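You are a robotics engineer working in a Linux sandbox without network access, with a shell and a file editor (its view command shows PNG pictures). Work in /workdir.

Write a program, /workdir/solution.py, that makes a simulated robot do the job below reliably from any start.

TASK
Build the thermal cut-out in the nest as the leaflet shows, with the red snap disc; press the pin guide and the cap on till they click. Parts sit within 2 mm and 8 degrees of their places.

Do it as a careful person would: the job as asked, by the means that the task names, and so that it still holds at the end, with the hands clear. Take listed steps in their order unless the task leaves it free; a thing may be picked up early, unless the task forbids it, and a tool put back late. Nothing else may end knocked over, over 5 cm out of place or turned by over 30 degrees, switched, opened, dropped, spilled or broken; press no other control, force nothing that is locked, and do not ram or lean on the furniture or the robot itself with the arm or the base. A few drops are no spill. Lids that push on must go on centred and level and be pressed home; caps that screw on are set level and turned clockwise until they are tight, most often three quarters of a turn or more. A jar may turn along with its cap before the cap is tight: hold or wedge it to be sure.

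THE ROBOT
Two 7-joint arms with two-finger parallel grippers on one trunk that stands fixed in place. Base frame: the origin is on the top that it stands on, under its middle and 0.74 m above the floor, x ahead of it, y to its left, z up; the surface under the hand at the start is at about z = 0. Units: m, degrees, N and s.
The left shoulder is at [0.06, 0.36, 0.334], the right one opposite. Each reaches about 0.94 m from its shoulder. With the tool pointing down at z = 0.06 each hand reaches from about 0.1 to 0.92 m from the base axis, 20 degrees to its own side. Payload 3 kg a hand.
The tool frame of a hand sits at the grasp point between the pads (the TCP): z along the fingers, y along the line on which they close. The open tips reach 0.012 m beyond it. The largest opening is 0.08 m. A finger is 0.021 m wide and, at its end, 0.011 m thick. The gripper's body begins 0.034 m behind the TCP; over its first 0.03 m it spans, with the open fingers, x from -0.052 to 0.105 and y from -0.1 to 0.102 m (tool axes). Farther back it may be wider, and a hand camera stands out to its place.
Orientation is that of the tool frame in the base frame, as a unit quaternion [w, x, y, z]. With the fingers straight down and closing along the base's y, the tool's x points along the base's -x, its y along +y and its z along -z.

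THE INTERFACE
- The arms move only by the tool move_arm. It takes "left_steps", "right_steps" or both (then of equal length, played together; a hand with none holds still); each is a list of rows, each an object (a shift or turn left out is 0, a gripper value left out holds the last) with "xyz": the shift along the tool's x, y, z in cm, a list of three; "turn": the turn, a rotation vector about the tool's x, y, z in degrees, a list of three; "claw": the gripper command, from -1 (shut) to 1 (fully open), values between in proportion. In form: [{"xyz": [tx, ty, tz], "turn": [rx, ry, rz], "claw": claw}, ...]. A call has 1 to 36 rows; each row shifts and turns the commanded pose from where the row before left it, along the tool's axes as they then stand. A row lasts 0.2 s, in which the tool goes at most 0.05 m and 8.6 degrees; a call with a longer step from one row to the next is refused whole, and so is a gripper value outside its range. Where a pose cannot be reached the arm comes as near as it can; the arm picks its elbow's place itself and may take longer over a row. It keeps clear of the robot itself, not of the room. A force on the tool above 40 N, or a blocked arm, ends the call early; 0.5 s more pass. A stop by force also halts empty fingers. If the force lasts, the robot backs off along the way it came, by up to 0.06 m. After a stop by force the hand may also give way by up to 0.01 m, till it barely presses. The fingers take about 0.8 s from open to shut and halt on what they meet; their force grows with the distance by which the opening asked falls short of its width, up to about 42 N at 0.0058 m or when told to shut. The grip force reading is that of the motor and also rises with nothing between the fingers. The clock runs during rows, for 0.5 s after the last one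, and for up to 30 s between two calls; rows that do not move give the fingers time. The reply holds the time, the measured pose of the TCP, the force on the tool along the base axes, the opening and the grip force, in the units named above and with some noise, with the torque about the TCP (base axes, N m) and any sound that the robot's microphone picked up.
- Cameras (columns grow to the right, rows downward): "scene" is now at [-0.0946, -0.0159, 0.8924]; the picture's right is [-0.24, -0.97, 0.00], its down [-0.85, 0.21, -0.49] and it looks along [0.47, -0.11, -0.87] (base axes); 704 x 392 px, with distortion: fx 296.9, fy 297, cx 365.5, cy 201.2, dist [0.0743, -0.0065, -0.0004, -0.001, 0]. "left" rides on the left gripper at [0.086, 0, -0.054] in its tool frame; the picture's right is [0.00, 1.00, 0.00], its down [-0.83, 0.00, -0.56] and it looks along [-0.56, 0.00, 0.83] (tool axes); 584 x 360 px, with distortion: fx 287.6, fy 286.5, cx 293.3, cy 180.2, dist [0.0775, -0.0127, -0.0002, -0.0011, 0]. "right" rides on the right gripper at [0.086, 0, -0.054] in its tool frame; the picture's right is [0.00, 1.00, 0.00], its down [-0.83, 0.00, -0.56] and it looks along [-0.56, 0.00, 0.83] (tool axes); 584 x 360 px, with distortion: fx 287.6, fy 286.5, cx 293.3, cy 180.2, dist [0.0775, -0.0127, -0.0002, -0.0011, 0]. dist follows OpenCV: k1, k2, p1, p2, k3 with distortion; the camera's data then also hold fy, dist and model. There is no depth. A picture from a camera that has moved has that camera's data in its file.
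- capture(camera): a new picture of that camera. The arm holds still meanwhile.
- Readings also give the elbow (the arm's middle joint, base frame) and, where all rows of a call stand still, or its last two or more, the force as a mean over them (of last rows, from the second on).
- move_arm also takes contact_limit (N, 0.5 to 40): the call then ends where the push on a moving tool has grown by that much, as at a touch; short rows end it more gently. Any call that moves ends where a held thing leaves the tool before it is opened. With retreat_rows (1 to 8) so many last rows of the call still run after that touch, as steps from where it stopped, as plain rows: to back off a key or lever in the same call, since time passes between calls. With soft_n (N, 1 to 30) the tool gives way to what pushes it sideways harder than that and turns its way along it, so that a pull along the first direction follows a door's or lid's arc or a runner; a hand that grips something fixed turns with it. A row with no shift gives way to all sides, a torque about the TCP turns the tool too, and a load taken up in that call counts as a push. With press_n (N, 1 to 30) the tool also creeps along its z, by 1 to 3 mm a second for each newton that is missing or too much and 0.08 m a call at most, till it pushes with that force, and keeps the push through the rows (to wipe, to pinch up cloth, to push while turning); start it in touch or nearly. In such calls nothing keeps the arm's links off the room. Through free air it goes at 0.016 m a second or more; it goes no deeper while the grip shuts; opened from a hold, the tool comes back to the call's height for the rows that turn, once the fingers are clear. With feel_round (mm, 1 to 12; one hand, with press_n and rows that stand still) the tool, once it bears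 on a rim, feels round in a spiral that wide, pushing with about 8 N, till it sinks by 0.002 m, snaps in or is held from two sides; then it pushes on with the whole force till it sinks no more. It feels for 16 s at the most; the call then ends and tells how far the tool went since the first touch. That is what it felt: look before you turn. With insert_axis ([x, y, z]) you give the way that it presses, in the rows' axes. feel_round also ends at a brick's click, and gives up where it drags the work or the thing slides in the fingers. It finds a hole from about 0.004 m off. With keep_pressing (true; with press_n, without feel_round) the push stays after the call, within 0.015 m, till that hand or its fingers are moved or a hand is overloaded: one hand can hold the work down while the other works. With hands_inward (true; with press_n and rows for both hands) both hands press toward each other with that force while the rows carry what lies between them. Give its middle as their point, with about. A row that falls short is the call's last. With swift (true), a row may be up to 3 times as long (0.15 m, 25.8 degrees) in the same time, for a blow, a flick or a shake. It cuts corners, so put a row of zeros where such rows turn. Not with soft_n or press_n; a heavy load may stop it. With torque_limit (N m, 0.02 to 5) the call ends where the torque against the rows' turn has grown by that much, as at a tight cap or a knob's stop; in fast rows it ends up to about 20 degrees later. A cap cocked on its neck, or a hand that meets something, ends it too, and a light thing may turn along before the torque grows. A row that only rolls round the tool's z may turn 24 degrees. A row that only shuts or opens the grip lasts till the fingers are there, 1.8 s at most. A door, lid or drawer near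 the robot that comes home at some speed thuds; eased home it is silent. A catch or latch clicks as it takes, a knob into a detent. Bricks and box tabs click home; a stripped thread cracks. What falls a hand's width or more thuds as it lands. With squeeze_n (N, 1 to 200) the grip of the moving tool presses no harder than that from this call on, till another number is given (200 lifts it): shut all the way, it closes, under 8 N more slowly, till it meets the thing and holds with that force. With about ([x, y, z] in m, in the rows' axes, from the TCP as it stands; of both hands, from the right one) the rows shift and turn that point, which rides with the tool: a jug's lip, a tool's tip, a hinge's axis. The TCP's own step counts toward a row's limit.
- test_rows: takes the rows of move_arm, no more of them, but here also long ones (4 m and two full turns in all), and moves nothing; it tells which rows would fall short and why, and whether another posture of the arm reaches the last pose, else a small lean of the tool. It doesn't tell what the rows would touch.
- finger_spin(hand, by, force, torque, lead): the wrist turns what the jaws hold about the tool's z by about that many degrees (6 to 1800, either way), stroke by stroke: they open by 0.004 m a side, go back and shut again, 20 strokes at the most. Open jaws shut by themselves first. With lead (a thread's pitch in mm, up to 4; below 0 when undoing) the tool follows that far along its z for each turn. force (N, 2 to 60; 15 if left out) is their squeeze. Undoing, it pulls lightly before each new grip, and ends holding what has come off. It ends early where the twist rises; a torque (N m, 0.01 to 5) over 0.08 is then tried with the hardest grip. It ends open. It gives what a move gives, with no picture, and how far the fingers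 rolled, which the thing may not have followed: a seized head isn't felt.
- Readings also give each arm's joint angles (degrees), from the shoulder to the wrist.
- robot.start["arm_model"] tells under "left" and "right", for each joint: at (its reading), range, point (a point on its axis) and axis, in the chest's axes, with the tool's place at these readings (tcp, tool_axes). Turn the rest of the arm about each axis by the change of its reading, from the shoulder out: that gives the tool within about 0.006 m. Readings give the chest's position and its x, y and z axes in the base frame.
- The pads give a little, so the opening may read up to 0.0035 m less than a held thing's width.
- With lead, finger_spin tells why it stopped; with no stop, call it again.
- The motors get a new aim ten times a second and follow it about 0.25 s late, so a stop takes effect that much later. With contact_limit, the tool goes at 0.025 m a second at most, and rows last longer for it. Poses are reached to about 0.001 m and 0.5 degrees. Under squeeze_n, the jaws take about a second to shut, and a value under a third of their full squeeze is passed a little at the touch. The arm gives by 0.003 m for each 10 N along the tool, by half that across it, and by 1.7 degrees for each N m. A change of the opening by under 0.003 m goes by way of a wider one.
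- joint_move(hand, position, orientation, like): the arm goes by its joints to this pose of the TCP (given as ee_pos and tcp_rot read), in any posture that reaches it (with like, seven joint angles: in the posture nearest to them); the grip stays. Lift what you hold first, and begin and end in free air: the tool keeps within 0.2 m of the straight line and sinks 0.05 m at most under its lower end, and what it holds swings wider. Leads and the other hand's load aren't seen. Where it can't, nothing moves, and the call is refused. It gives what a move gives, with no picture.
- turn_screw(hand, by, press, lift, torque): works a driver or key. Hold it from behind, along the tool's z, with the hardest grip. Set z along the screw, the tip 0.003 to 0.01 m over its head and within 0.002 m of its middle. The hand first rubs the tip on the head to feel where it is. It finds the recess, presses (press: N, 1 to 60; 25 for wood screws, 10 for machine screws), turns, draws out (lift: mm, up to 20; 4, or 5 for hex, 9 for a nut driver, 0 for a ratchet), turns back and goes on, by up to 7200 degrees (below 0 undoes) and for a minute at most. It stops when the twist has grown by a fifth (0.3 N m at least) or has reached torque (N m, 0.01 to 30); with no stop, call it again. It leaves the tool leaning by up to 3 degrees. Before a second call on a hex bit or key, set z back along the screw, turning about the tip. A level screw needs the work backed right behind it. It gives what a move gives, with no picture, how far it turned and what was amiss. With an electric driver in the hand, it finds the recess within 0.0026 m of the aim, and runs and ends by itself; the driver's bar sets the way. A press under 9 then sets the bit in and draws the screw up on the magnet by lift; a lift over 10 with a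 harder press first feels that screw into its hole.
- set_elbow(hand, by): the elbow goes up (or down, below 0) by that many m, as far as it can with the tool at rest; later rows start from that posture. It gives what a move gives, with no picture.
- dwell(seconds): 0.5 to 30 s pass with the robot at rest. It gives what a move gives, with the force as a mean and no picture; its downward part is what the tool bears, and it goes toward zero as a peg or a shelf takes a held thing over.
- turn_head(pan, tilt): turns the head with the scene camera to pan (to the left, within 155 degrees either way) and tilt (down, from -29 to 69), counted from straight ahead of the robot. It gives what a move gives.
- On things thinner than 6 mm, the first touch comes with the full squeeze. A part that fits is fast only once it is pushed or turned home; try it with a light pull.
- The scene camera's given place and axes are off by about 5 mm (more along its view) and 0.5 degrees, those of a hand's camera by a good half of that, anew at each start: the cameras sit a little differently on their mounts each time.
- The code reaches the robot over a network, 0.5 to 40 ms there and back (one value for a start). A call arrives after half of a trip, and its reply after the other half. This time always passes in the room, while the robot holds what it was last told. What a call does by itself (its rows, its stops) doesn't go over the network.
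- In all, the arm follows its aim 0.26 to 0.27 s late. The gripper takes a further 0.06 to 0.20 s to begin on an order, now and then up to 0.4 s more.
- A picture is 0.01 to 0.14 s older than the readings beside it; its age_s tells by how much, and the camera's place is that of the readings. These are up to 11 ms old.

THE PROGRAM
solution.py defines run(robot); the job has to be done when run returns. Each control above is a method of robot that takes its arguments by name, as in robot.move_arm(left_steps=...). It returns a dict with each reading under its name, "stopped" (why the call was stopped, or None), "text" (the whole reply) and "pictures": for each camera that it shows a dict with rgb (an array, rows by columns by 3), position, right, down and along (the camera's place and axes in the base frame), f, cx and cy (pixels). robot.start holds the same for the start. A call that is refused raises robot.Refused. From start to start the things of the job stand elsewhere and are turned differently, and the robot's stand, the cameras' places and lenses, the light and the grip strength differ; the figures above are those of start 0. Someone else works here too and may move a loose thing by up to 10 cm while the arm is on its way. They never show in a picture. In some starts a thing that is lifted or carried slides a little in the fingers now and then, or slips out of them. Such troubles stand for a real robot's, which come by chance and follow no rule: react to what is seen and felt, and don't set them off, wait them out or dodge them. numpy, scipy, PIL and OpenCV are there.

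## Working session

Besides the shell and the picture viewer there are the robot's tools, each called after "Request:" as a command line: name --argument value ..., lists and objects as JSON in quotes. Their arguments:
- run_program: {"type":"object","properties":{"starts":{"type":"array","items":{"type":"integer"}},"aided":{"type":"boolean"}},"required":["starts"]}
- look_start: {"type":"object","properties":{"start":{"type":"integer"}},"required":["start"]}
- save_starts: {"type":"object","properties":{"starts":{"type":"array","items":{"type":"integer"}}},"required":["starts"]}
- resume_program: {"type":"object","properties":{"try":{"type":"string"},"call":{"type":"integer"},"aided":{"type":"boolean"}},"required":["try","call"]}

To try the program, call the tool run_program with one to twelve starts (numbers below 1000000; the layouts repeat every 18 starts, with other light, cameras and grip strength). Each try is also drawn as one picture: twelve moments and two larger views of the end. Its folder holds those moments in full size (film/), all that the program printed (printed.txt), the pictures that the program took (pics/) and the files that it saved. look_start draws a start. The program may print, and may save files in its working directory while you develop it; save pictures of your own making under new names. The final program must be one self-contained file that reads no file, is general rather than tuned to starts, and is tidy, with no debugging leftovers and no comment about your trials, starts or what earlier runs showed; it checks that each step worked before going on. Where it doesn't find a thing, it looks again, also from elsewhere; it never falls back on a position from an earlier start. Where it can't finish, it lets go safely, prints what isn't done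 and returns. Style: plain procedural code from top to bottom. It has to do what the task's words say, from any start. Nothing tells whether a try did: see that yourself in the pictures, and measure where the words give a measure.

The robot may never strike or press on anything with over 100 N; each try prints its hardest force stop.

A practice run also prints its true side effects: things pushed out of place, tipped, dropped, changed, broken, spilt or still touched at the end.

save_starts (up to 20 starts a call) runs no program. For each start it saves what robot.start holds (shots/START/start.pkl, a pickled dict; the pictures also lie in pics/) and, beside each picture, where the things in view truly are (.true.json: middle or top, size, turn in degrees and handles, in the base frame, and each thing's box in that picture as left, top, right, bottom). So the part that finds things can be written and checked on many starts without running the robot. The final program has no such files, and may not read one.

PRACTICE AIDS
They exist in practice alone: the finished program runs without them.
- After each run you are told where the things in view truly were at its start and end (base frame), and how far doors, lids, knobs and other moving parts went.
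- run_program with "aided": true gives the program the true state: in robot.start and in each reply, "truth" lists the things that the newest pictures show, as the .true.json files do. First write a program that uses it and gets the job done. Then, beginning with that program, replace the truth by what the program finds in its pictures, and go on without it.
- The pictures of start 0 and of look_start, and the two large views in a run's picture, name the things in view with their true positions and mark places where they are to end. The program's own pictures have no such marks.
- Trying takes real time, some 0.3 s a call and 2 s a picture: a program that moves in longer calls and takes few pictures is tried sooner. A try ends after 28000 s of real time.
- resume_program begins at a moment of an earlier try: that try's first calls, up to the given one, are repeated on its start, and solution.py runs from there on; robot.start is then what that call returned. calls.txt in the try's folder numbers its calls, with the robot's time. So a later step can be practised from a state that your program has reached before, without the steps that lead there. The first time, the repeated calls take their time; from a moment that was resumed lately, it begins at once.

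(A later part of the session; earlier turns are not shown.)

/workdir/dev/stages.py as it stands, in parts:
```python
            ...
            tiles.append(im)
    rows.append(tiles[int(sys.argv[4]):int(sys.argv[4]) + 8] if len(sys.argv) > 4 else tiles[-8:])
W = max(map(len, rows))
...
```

View /tmp/sC.png

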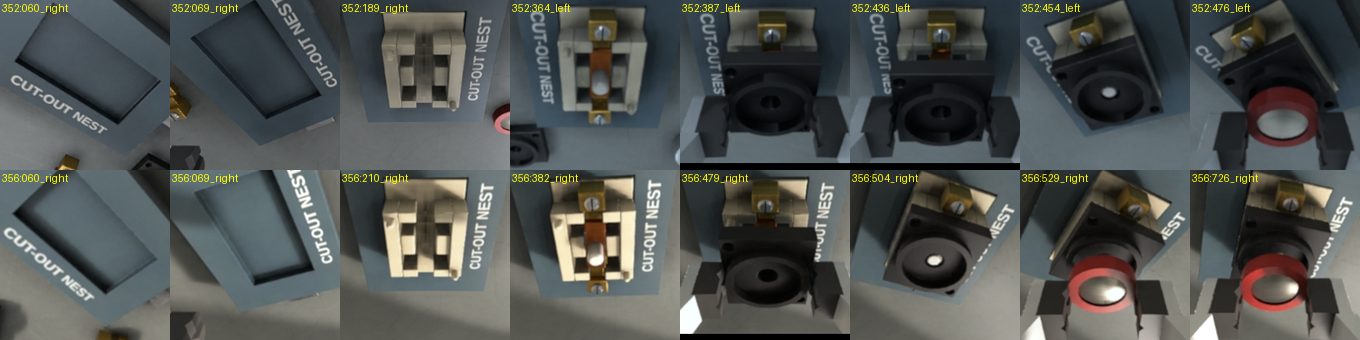

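Request:
run_program --starts '[360,361,362,363,364,365]'

```text
start 360: the program ran to its end; ended at 525 s after 421 calls; force stops 0; side effects: none; picture: runs/060_start360/film.png
truly, at the start (base frame, m): ceramic body middle [0.28, 0.079, 0.012], turned -107.0 degrees; terminal block middle [0.367, -0.186, 0.007], turned 148.0 degrees; terminal block middle [0.184, -0.17, 0.007], turned -118.0 degrees; contact bridge middle [0.222, -0.082, 0.007], turned -82.0 degrees; red snap disc middle [0.43, -0.005, 0.004], turned 122.0 degrees; pin guide middle [0.431, -0.342, 0.006], turned 84.0 degrees; sensing cap middle [0.448, -0.07, 0.006], turned 169.0 degrees; leaflet middle [0.622, -0.176, 0.133], turned -88.0 degrees; blue snap disc middle [0.42, -0.18, 0.004], turned 90.0 degrees; thumb nut middle [0.44, 0.26, 0.008], turned 90.0 degrees; thumb nut middle [0.38, 0.26, 0.008], turned 90.0 degrees; brass spacer middle [0.44, 0.33, 0.006], turned -90.0 degrees; cartridge heater middle [0.308, 0.258, 0.03], turned -90.0 degrees; dial thermometer middle [0.308, 0.32, 0.041], turned -90.0 degrees; brass spacer middle [0.38, 0.33, 0.006], turned -90.0 degrees
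truly, at the end (base frame, m): ceramic body middle [0.3, -0.14, 0.028], turned -90.0 degrees; terminal block middle [0.3, -0.118, 0.029], turned 90.0 degrees; terminal block middle [0.3, -0.162, 0.029], turned -90.0 degrees; pin guide middle [0.3, -0.14, 0.04], turned 89.0 degrees; sensing cap middle [0.3, -0.14, 0.048], turned 79.0 degrees; dial thermometer middle [0.308, 0.32, 0.041], turned -90.0 degrees; cartridge heater middle [0.308, 0.382, 0.03], turned -90.0 degrees; ceramic stand-off middle [0.38, 0.395, 0.01], turned -90.0 degrees; sample switch middle [0.252, 0.386, 0.022], turned -90.0 degrees; ceramic stand-off middle [0.44, 0.395, 0.01], turned -90.0 degrees; sample switch middle [0.252, 0.342, 0.022], turned -90.0 degrees; finger guard middle [0.44, 0.57, 0.036], turned -90.0 degrees; brass spacer middle [0.38, 0.33, 0.006], turned -90.0 degrees; cartridge heater middle [0.308, 0.258, 0.03], turned -90.0 degrees; brass spacer middle [0.44, 0.33, 0.006], turned -90.0 degrees; sample switch middle [0.252, 0.298, 0.022], turned -90.0 degrees
The cut-out is built.

start 361: the program ran to its end; ended at 560 s after 425 calls; force stops 0; side effects: none; picture: runs/060_start361/film.png
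truly, at the start (base frame, m): ceramic body middle [0.163, 0.058, 0.012], turned 32.0 degrees; terminal block middle [0.19, -0.29, 0.007], turned 15.0 degrees; terminal block middle [0.354, -0.091, 0.007], turned 28.0 degrees; contact bridge middle [0.035, -0.132, 0.007], turned 171.0 degrees; red snap disc middle [0.262, 0.148, 0.004], turned -115.0 degrees; pin guide middle [0.352, 0.097, 0.006], turned 46.0 degrees; sensing cap middle [0.268, -0.107, 0.006], turned -77.0 degrees; leaflet middle [0.549, 0.001, 0.133], turned -94.0 degrees; thumb nut middle [0.39, 0.41, 0.008], turned 90.0 degrees; blue snap disc middle [0.37, -0.03, 0.004], turned 90.0 degrees; brass spacer middle [0.39, 0.48, 0.006], turned -90.0 degrees; thumb nut middle [0.33, 0.41, 0.008], turned 90.0 degrees
truly, at the end (base frame, m): ceramic body middle [0.25, 0.01, 0.028], turned 90.0 degrees; terminal block middle [0.25, 0.032, 0.029], turned 90.0 degrees; red snap disc middle [0.25, 0.01, 0.046], turned -115.0 degrees; pin guide middle [0.25, 0.01, 0.04], turned -90.0 degrees; sensing cap middle [0.25, 0.01, 0.048], turned -77.0 degrees; dial thermometer middle [0.258, 0.47, 0.041], turned -90.0 degrees; thumb nut middle [0.39, 0.41, 0.008], turned 90.0 degrees; thumb nut middle [0.33, 0.41, 0.008], turned 90.0 degrees; brass spacer middle [0.39, 0.48, 0.006], turned -90.0 degrees; brass spacer middle [0.33, 0.48, 0.006], turned -90.0 degrees; cartridge heater middle [0.258, 0.532, 0.03], turned -90.0 degrees; ceramic stand-off middle [0.39, 0.545, 0.01], turned -90.0 degrees; ceramic stand-off middle [0.33, 0.545, 0.01], turned -90.0 degrees; finger guard middle [0.39, 0.72, 0.036], turned -90.0 degrees
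The cut-out is built.

start 362: the program ran to its end; ended at 657 s after 505 calls; force stops 0; side effects: none; picture: runs/060_start362/film.png
truly, at the start (base frame, m): ceramic body middle [0.164, 0.045, 0.012], turned 0.0 degrees; terminal block middle [0.348, -0.129, 0.007], turned 21.0 degrees; terminal block middle [0.419, -0.055, 0.007], turned -55.0 degrees; contact bridge middle [0.455, -0.112, 0.007], turned -20.0 degrees; red snap disc middle [0.346, 0.174, 0.004], turned 21.0 degrees; pin guide middle [0.178, 0.127, 0.006], turned -85.0 degrees; sensing cap middle [0.415, -0.167, 0.006], turned -8.0 degrees; leaflet middle [0.62, 0.094, 0.133], turned -91.0 degrees; blue snap disc middle [0.42, 0.02, 0.004], turned 90.0 degrees; thumb nut middle [0.44, 0.46, 0.008], turned 90.0 degrees; thumb nut middle [0.38, 0.46, 0.008], turned 90.0 degrees
truly, at the end (base frame, m): ceramic body middle [0.3, 0.061, 0.028], turned -90.0 degrees; terminal block middle [0.3, 0.082, 0.029], turned 90.0 degrees; terminal block middle [0.3, 0.039, 0.029], turned -90.0 degrees; pin guide middle [0.3, 0.061, 0.04], turned -90.0 degrees; sensing cap middle [0.3, 0.061, 0.048], turned 17.0 degrees; dial thermometer middle [0.308, 0.52, 0.041], turned -90.0 degrees; cartridge heater middle [0.308, 0.458, 0.03], turned -90.0 degrees; thumb nut middle [0.38, 0.46, 0.008], turned 90.0 degrees; thumb nut middle [0.44, 0.46, 0.008], turned 90.0 degrees; cartridge heater middle [0.308, 0.582, 0.03], turned -90.0 degrees; brass spacer middle [0.38, 0.53, 0.006], turned -90.0 degrees; brass spacer middle [0.44, 0.53, 0.006], turned -90.0 degrees; ceramic stand-off middle [0.38, 0.595, 0.01], turned -90.0 degrees; ceramic stand-off middle [0.44, 0.595,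 0.01], turned -90.0 degrees
The cut-out is built.

start 363: the program ran to its end; ended at 760 s after 543 calls; force stops 0; side effects: none; picture: runs/060_start363/film.png
truly, at the start (base frame, m): ceramic body middle [0.273, 0.215, 0.012], turned 73.0 degrees; terminal block middle [0.259, -0.253, 0.007], turned 21.0 degrees; terminal block middle [0.356, -0.186, 0.007], turned -3.0 degrees; contact bridge middle [0.139, 0.024, 0.007], turned 7.0 degrees; red snap disc middle [0.204, 0.058, 0.004], turned -144.0 degrees; pin guide middle [0.241, -0.028, 0.006], turned 133.0 degrees; sensing cap middle [0.376, -0.073, 0.006], turned 37.0 degrees; leaflet middle [0.589, 0.025, 0.133], turned -91.0 degrees; blue snap disc middle [0.42, 0.02, 0.004], turned 90.0 degrees; thumb nut middle [0.44, 0.46, 0.008], turned 90.0 degrees; thumb nut middle [0.38, 0.46, 0.008], turned 90.0 degrees
truly, at the end (base frame, m): ceramic body middle [0.3, 0.061, 0.028], turned 90.0 degrees; terminal block middle [0.3, 0.083, 0.029], turned 90.0 degrees; red snap disc middle [0.3, 0.061, 0.046], turned -175.0 degrees; pin guide middle [0.3, 0.061, 0.04], turned -90.0 degrees; sensing cap middle [0.3, 0.061, 0.048], turned 37.0 degrees; dial thermometer middle [0.308, 0.52, 0.041], turned -90.0 degrees; cartridge heater middle [0.308, 0.458, 0.03], turned -90.0 degrees; thumb nut middle [0.38, 0.46, 0.008], turned 90.0 degrees; thumb nut middle [0.44, 0.46, 0.008], turned 90.0 degrees; cartridge heater middle [0.308, 0.582, 0.03], turned -90.0 degrees; brass spacer middle [0.38, 0.53, 0.006], turned -90.0 degrees; brass spacer middle [0.44, 0.53, 0.006], turned -90.0 degrees; ceramic stand-off middle [0.38, 0.595, 0.01], turned -90.0 degrees; sample switch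 middle [0.252, 0.586, 0.022], turned -90.0 degrees; ceramic stand-off middle [0.44, 0.595, 0.01], turned -90.0 degrees
The guide has slipped from the fingers.
The guide has slipped from the fingers.
The cut-out is built.

start 364: the program ran to its end; ended at 604 s after 473 calls; force stops 0; side effects: none; picture: runs/060_start364/film.png
truly, at the start (base frame, m): ceramic body middle [0.183, 0.261, 0.012], turned -23.0 degrees; terminal block middle [0.43, 0.049, 0.007], turned 126.0 degrees; terminal block middle [0.231, -0.231, 0.007], turned -28.0 degrees; contact bridge middle [0.164, -0.192, 0.007], turned 74.0 degrees; red snap disc middle [0.226, -0.17, 0.004], turned -132.0 degrees; pin guide middle [0.155, -0.078, 0.006], turned 148.0 degrees; sensing cap middle [0.365, -0.122, 0.006], turned -152.0 degrees; leaflet middle [0.572, -0.008, 0.133], turned -93.0 degrees; blue snap disc middle [0.37, -0.03, 0.004], turned 90.0 degrees
truly, at the end (base frame, m): ceramic body middle [0.25, 0.011, 0.028], turned -90.0 degrees; terminal block middle [0.25, 0.033, 0.029], turned 90.0 degrees; terminal block middle [0.25, -0.011, 0.029], turned -90.0 degrees; red snap disc middle [0.25, 0.01, 0.046], turned -132.0 degrees; pin guide middle [0.25, 0.011, 0.04], turned -90.0 degrees; sensing cap middle [0.25, 0.011, 0.048], turned 179.0 degrees; dial thermometer middle [0.258, 0.47, 0.041], turned -90.0 degrees; thumb nut middle [0.33, 0.41, 0.008], turned 90.0 degrees; thumb nut middle [0.39, 0.41, 0.008], turned 90.0 degrees; brass spacer middle [0.33, 0.48, 0.006], turned -90.0 degrees; brass spacer middle [0.39, 0.48, 0.006], turned -90.0 degrees; cartridge heater middle [0.258, 0.532, 0.03], turned -90.0 degrees; ceramic stand-off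 middle [0.33, 0.545, 0.01], turned -90.0 degrees; ceramic stand-off middle [0.39, 0.545, 0.01], turned -90.0 degrees; finger guard middle [0.39, 0.72, 0.036], turned -90.0 degrees
The cut-out is built.

start 365: the program ran to its end; ended at 540 s after 432 calls; force stops 0; side effects: none; picture: runs/060_start365/film.png
truly, at the start (base frame, m): ceramic body middle [0.284, 0.243, 0.012], turned 154.0 degrees; terminal block middle [0.317, -0.06, 0.007], turned 34.0 degrees; contact bridge middle [0.267, 0.125, 0.007], turned -108.0 degrees; red snap disc middle [0.181, 0.059, 0.004], turned -180.0 degrees; pin guide middle [0.104, -0.055, 0.006], turned 17.0 degrees; sensing cap middle [0.268, -0.131, 0.006], turned -44.0 degrees; leaflet middle [0.555, 0.083, 0.133], turned -88.0 degrees; thumb nut middle [0.39, 0.41, 0.008], turned 90.0 degrees; thumb nut middle [0.33, 0.41, 0.008], turned 90.0 degrees; brass spacer middle [0.39, 0.48, 0.006], turned -90.0 degrees; cartridge heater middle [0.258, 0.408, 0.03], turned -90.0 degrees; dial thermometer middle [0.258, 0.47, 0.041], turned -90.0 degrees; brass spacer middle [0.33, 0.48, 0.006], turned -90.0 degrees; ceramic stand-off middle [0.39, 0.545, 0.01], turned -90.0 degrees; blue snap disc middle [0.37, -0.03, 0.004], turned 90.0 degrees; ceramic stand-off middle [0.33, 0.545, 0.01], turned -90.0 degrees
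truly, at the end (base frame, m): ceramic body middle [0.25, 0.011, 0.028], turned 90.0 degrees; terminal block middle [0.25, 0.033, 0.029], turned 90.0 degrees; pin guide middle [0.25, 0.011, 0.04], turned 90.0 degrees; sensing cap middle [0.25, 0.011, 0.048], turned -45.0 degrees; dial thermometer middle [0.258, 0.47, 0.041], turned -90.0 degrees; thumb nut middle [0.33, 0.41, 0.008], turned 90.0 degrees; thumb nut middle [0.39, 0.41, 0.008], turned 90.0 degrees; brass spacer middle [0.33, 0.48, 0.006], turned -90.0 degrees; brass spacer middle [0.39, 0.48, 0.006], turned -90.0 degrees; ceramic stand-off middle [0.33, 0.545, 0.01], turned -90.0 degrees; ceramic stand-off middle [0.39, 0.545, 0.01], turned -90.0 degrees; finger guard middle [0.39, 0.72, 0.036], turned -90.0 degrees
The cut-out is built.
```

```bash
cd /workdir && sed -i 's/^N = 170/N = 130/; s/tiles\[-8:\])/tiles[-11:])/' dev/stages.py && python3 dev/stages.py 060 '{"360":[0.3,-0.14],"361":[0.25,0.01],"362":[0.3,0.06],"363":[0.3,0.06],"364":[0.25,0.01],"365":[0.25,0.01]}' /tmp/sD.png; cmp solution.py runs/060_start365/solution.py && cmp solution.py runs/059_start348/solution.py && echo same; grep -h slipped runs/059_*/printed.txt runs/060_*/printed.txt | sort | uniq -c; grep -l slipped runs/059_*/printed.txt runs/060_*/printed.txt
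```

```text
same
      1 The body has slipped from the fingers.
      2 The disc has slipped from the fingers.
      2 The guide has slipped from the fingers.
      1 The terminal has slipped from the fingers.
runs/059_start348/printed.txt
runs/059_start356/printed.txt
runs/060_start363/printed.txt
```

View /tmp/sD.png

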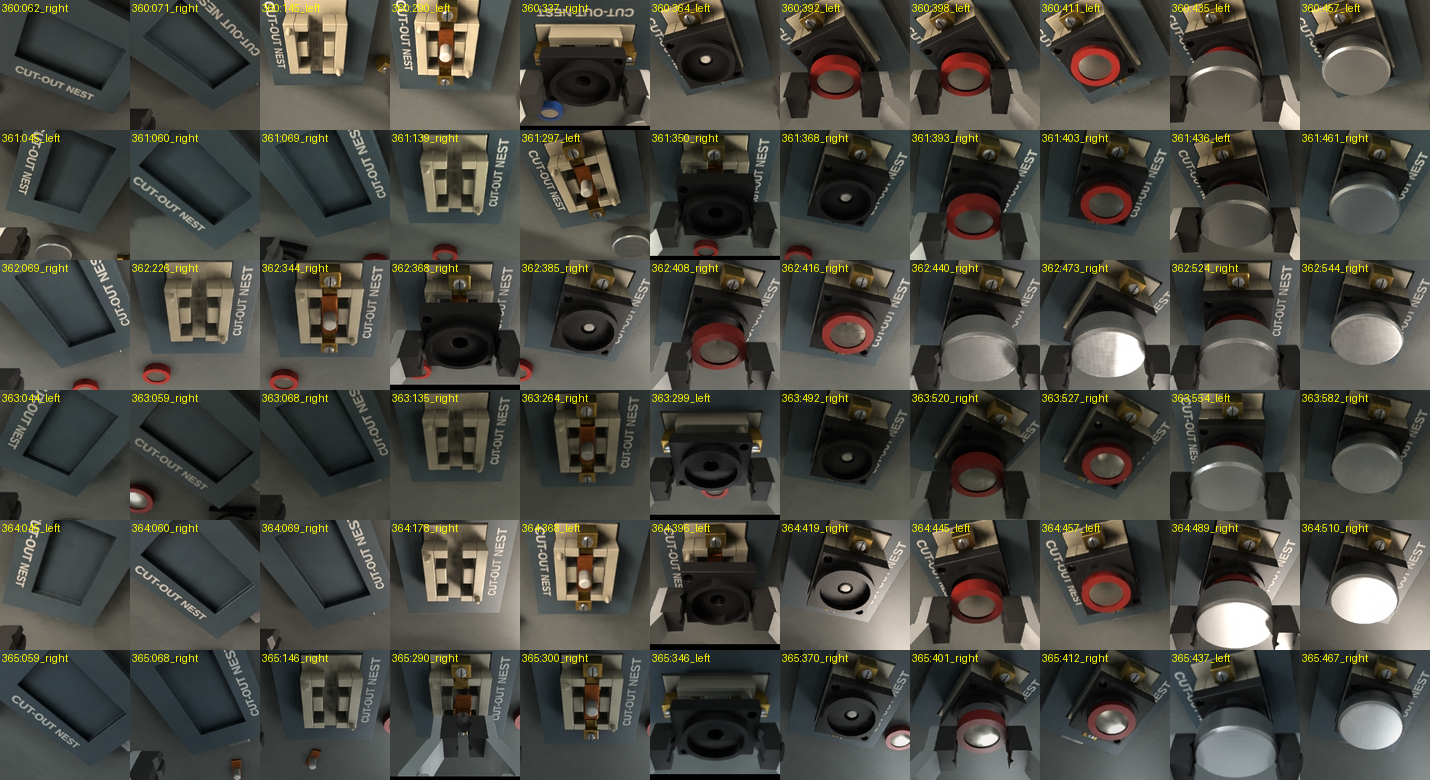

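View /workdir/runs/060_start363/film.png

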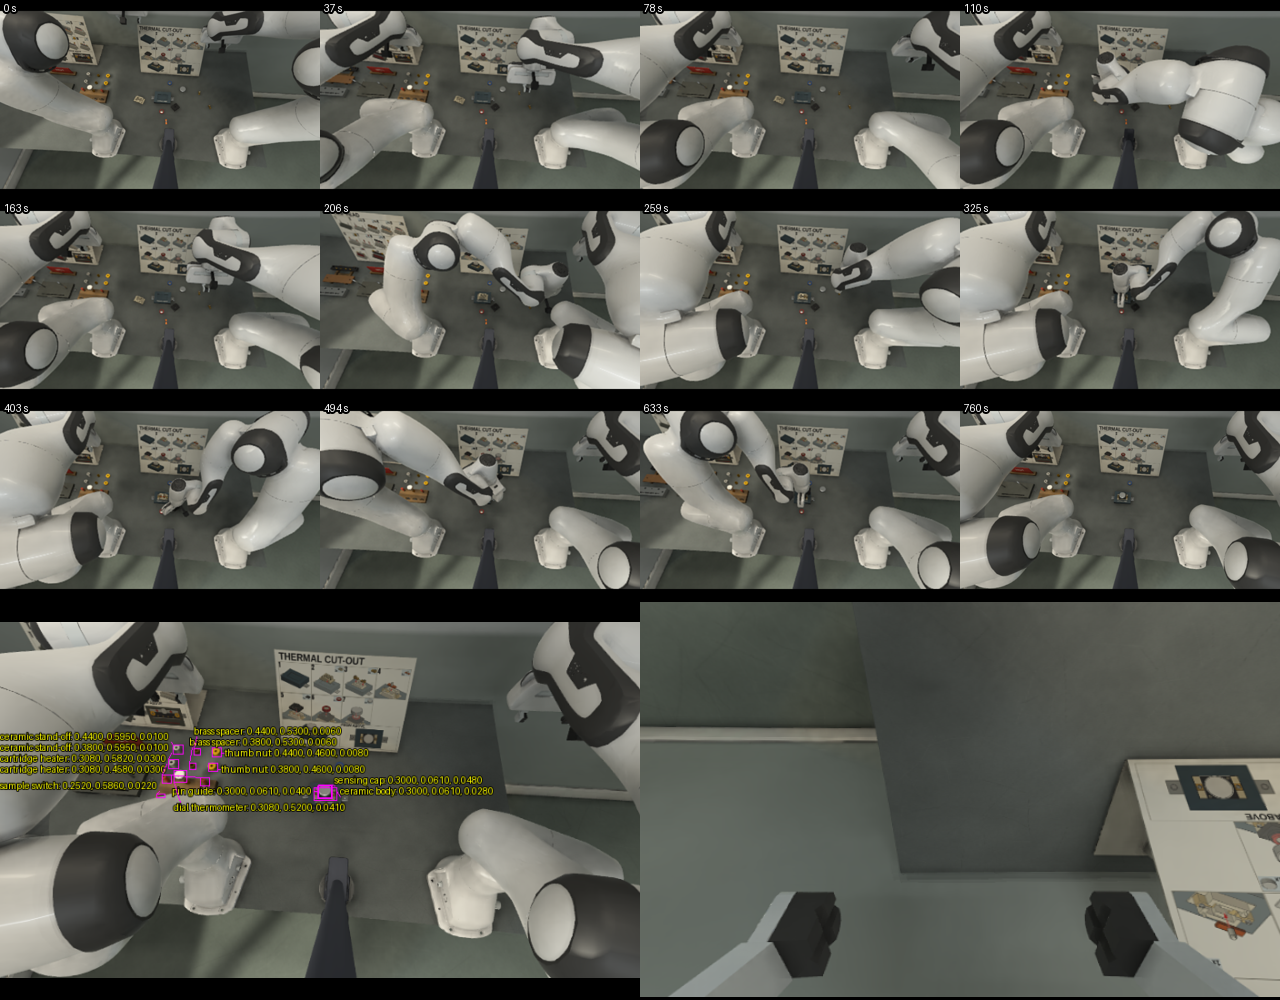

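```bash
cd /workdir && grep -H "Not done" runs/*_start3[0-6][0-9]/printed.txt; ls -d runs/*_start3[0-4][0-9] | wc -l
```

```text
runs/050_start301/printed.txt:Not done: no guide was found within reach. Still to be fitted: guide, disc, cap.
runs/054_start314/printed.txt:Not done: no terminal was found within reach. Still to be fitted: terminal, bridge, guide, disc, cap.
runs/055_start325/printed.txt:Not done: no bridge was found within reach. Still to be fitted: bridge, guide, disc, cap.
54
```

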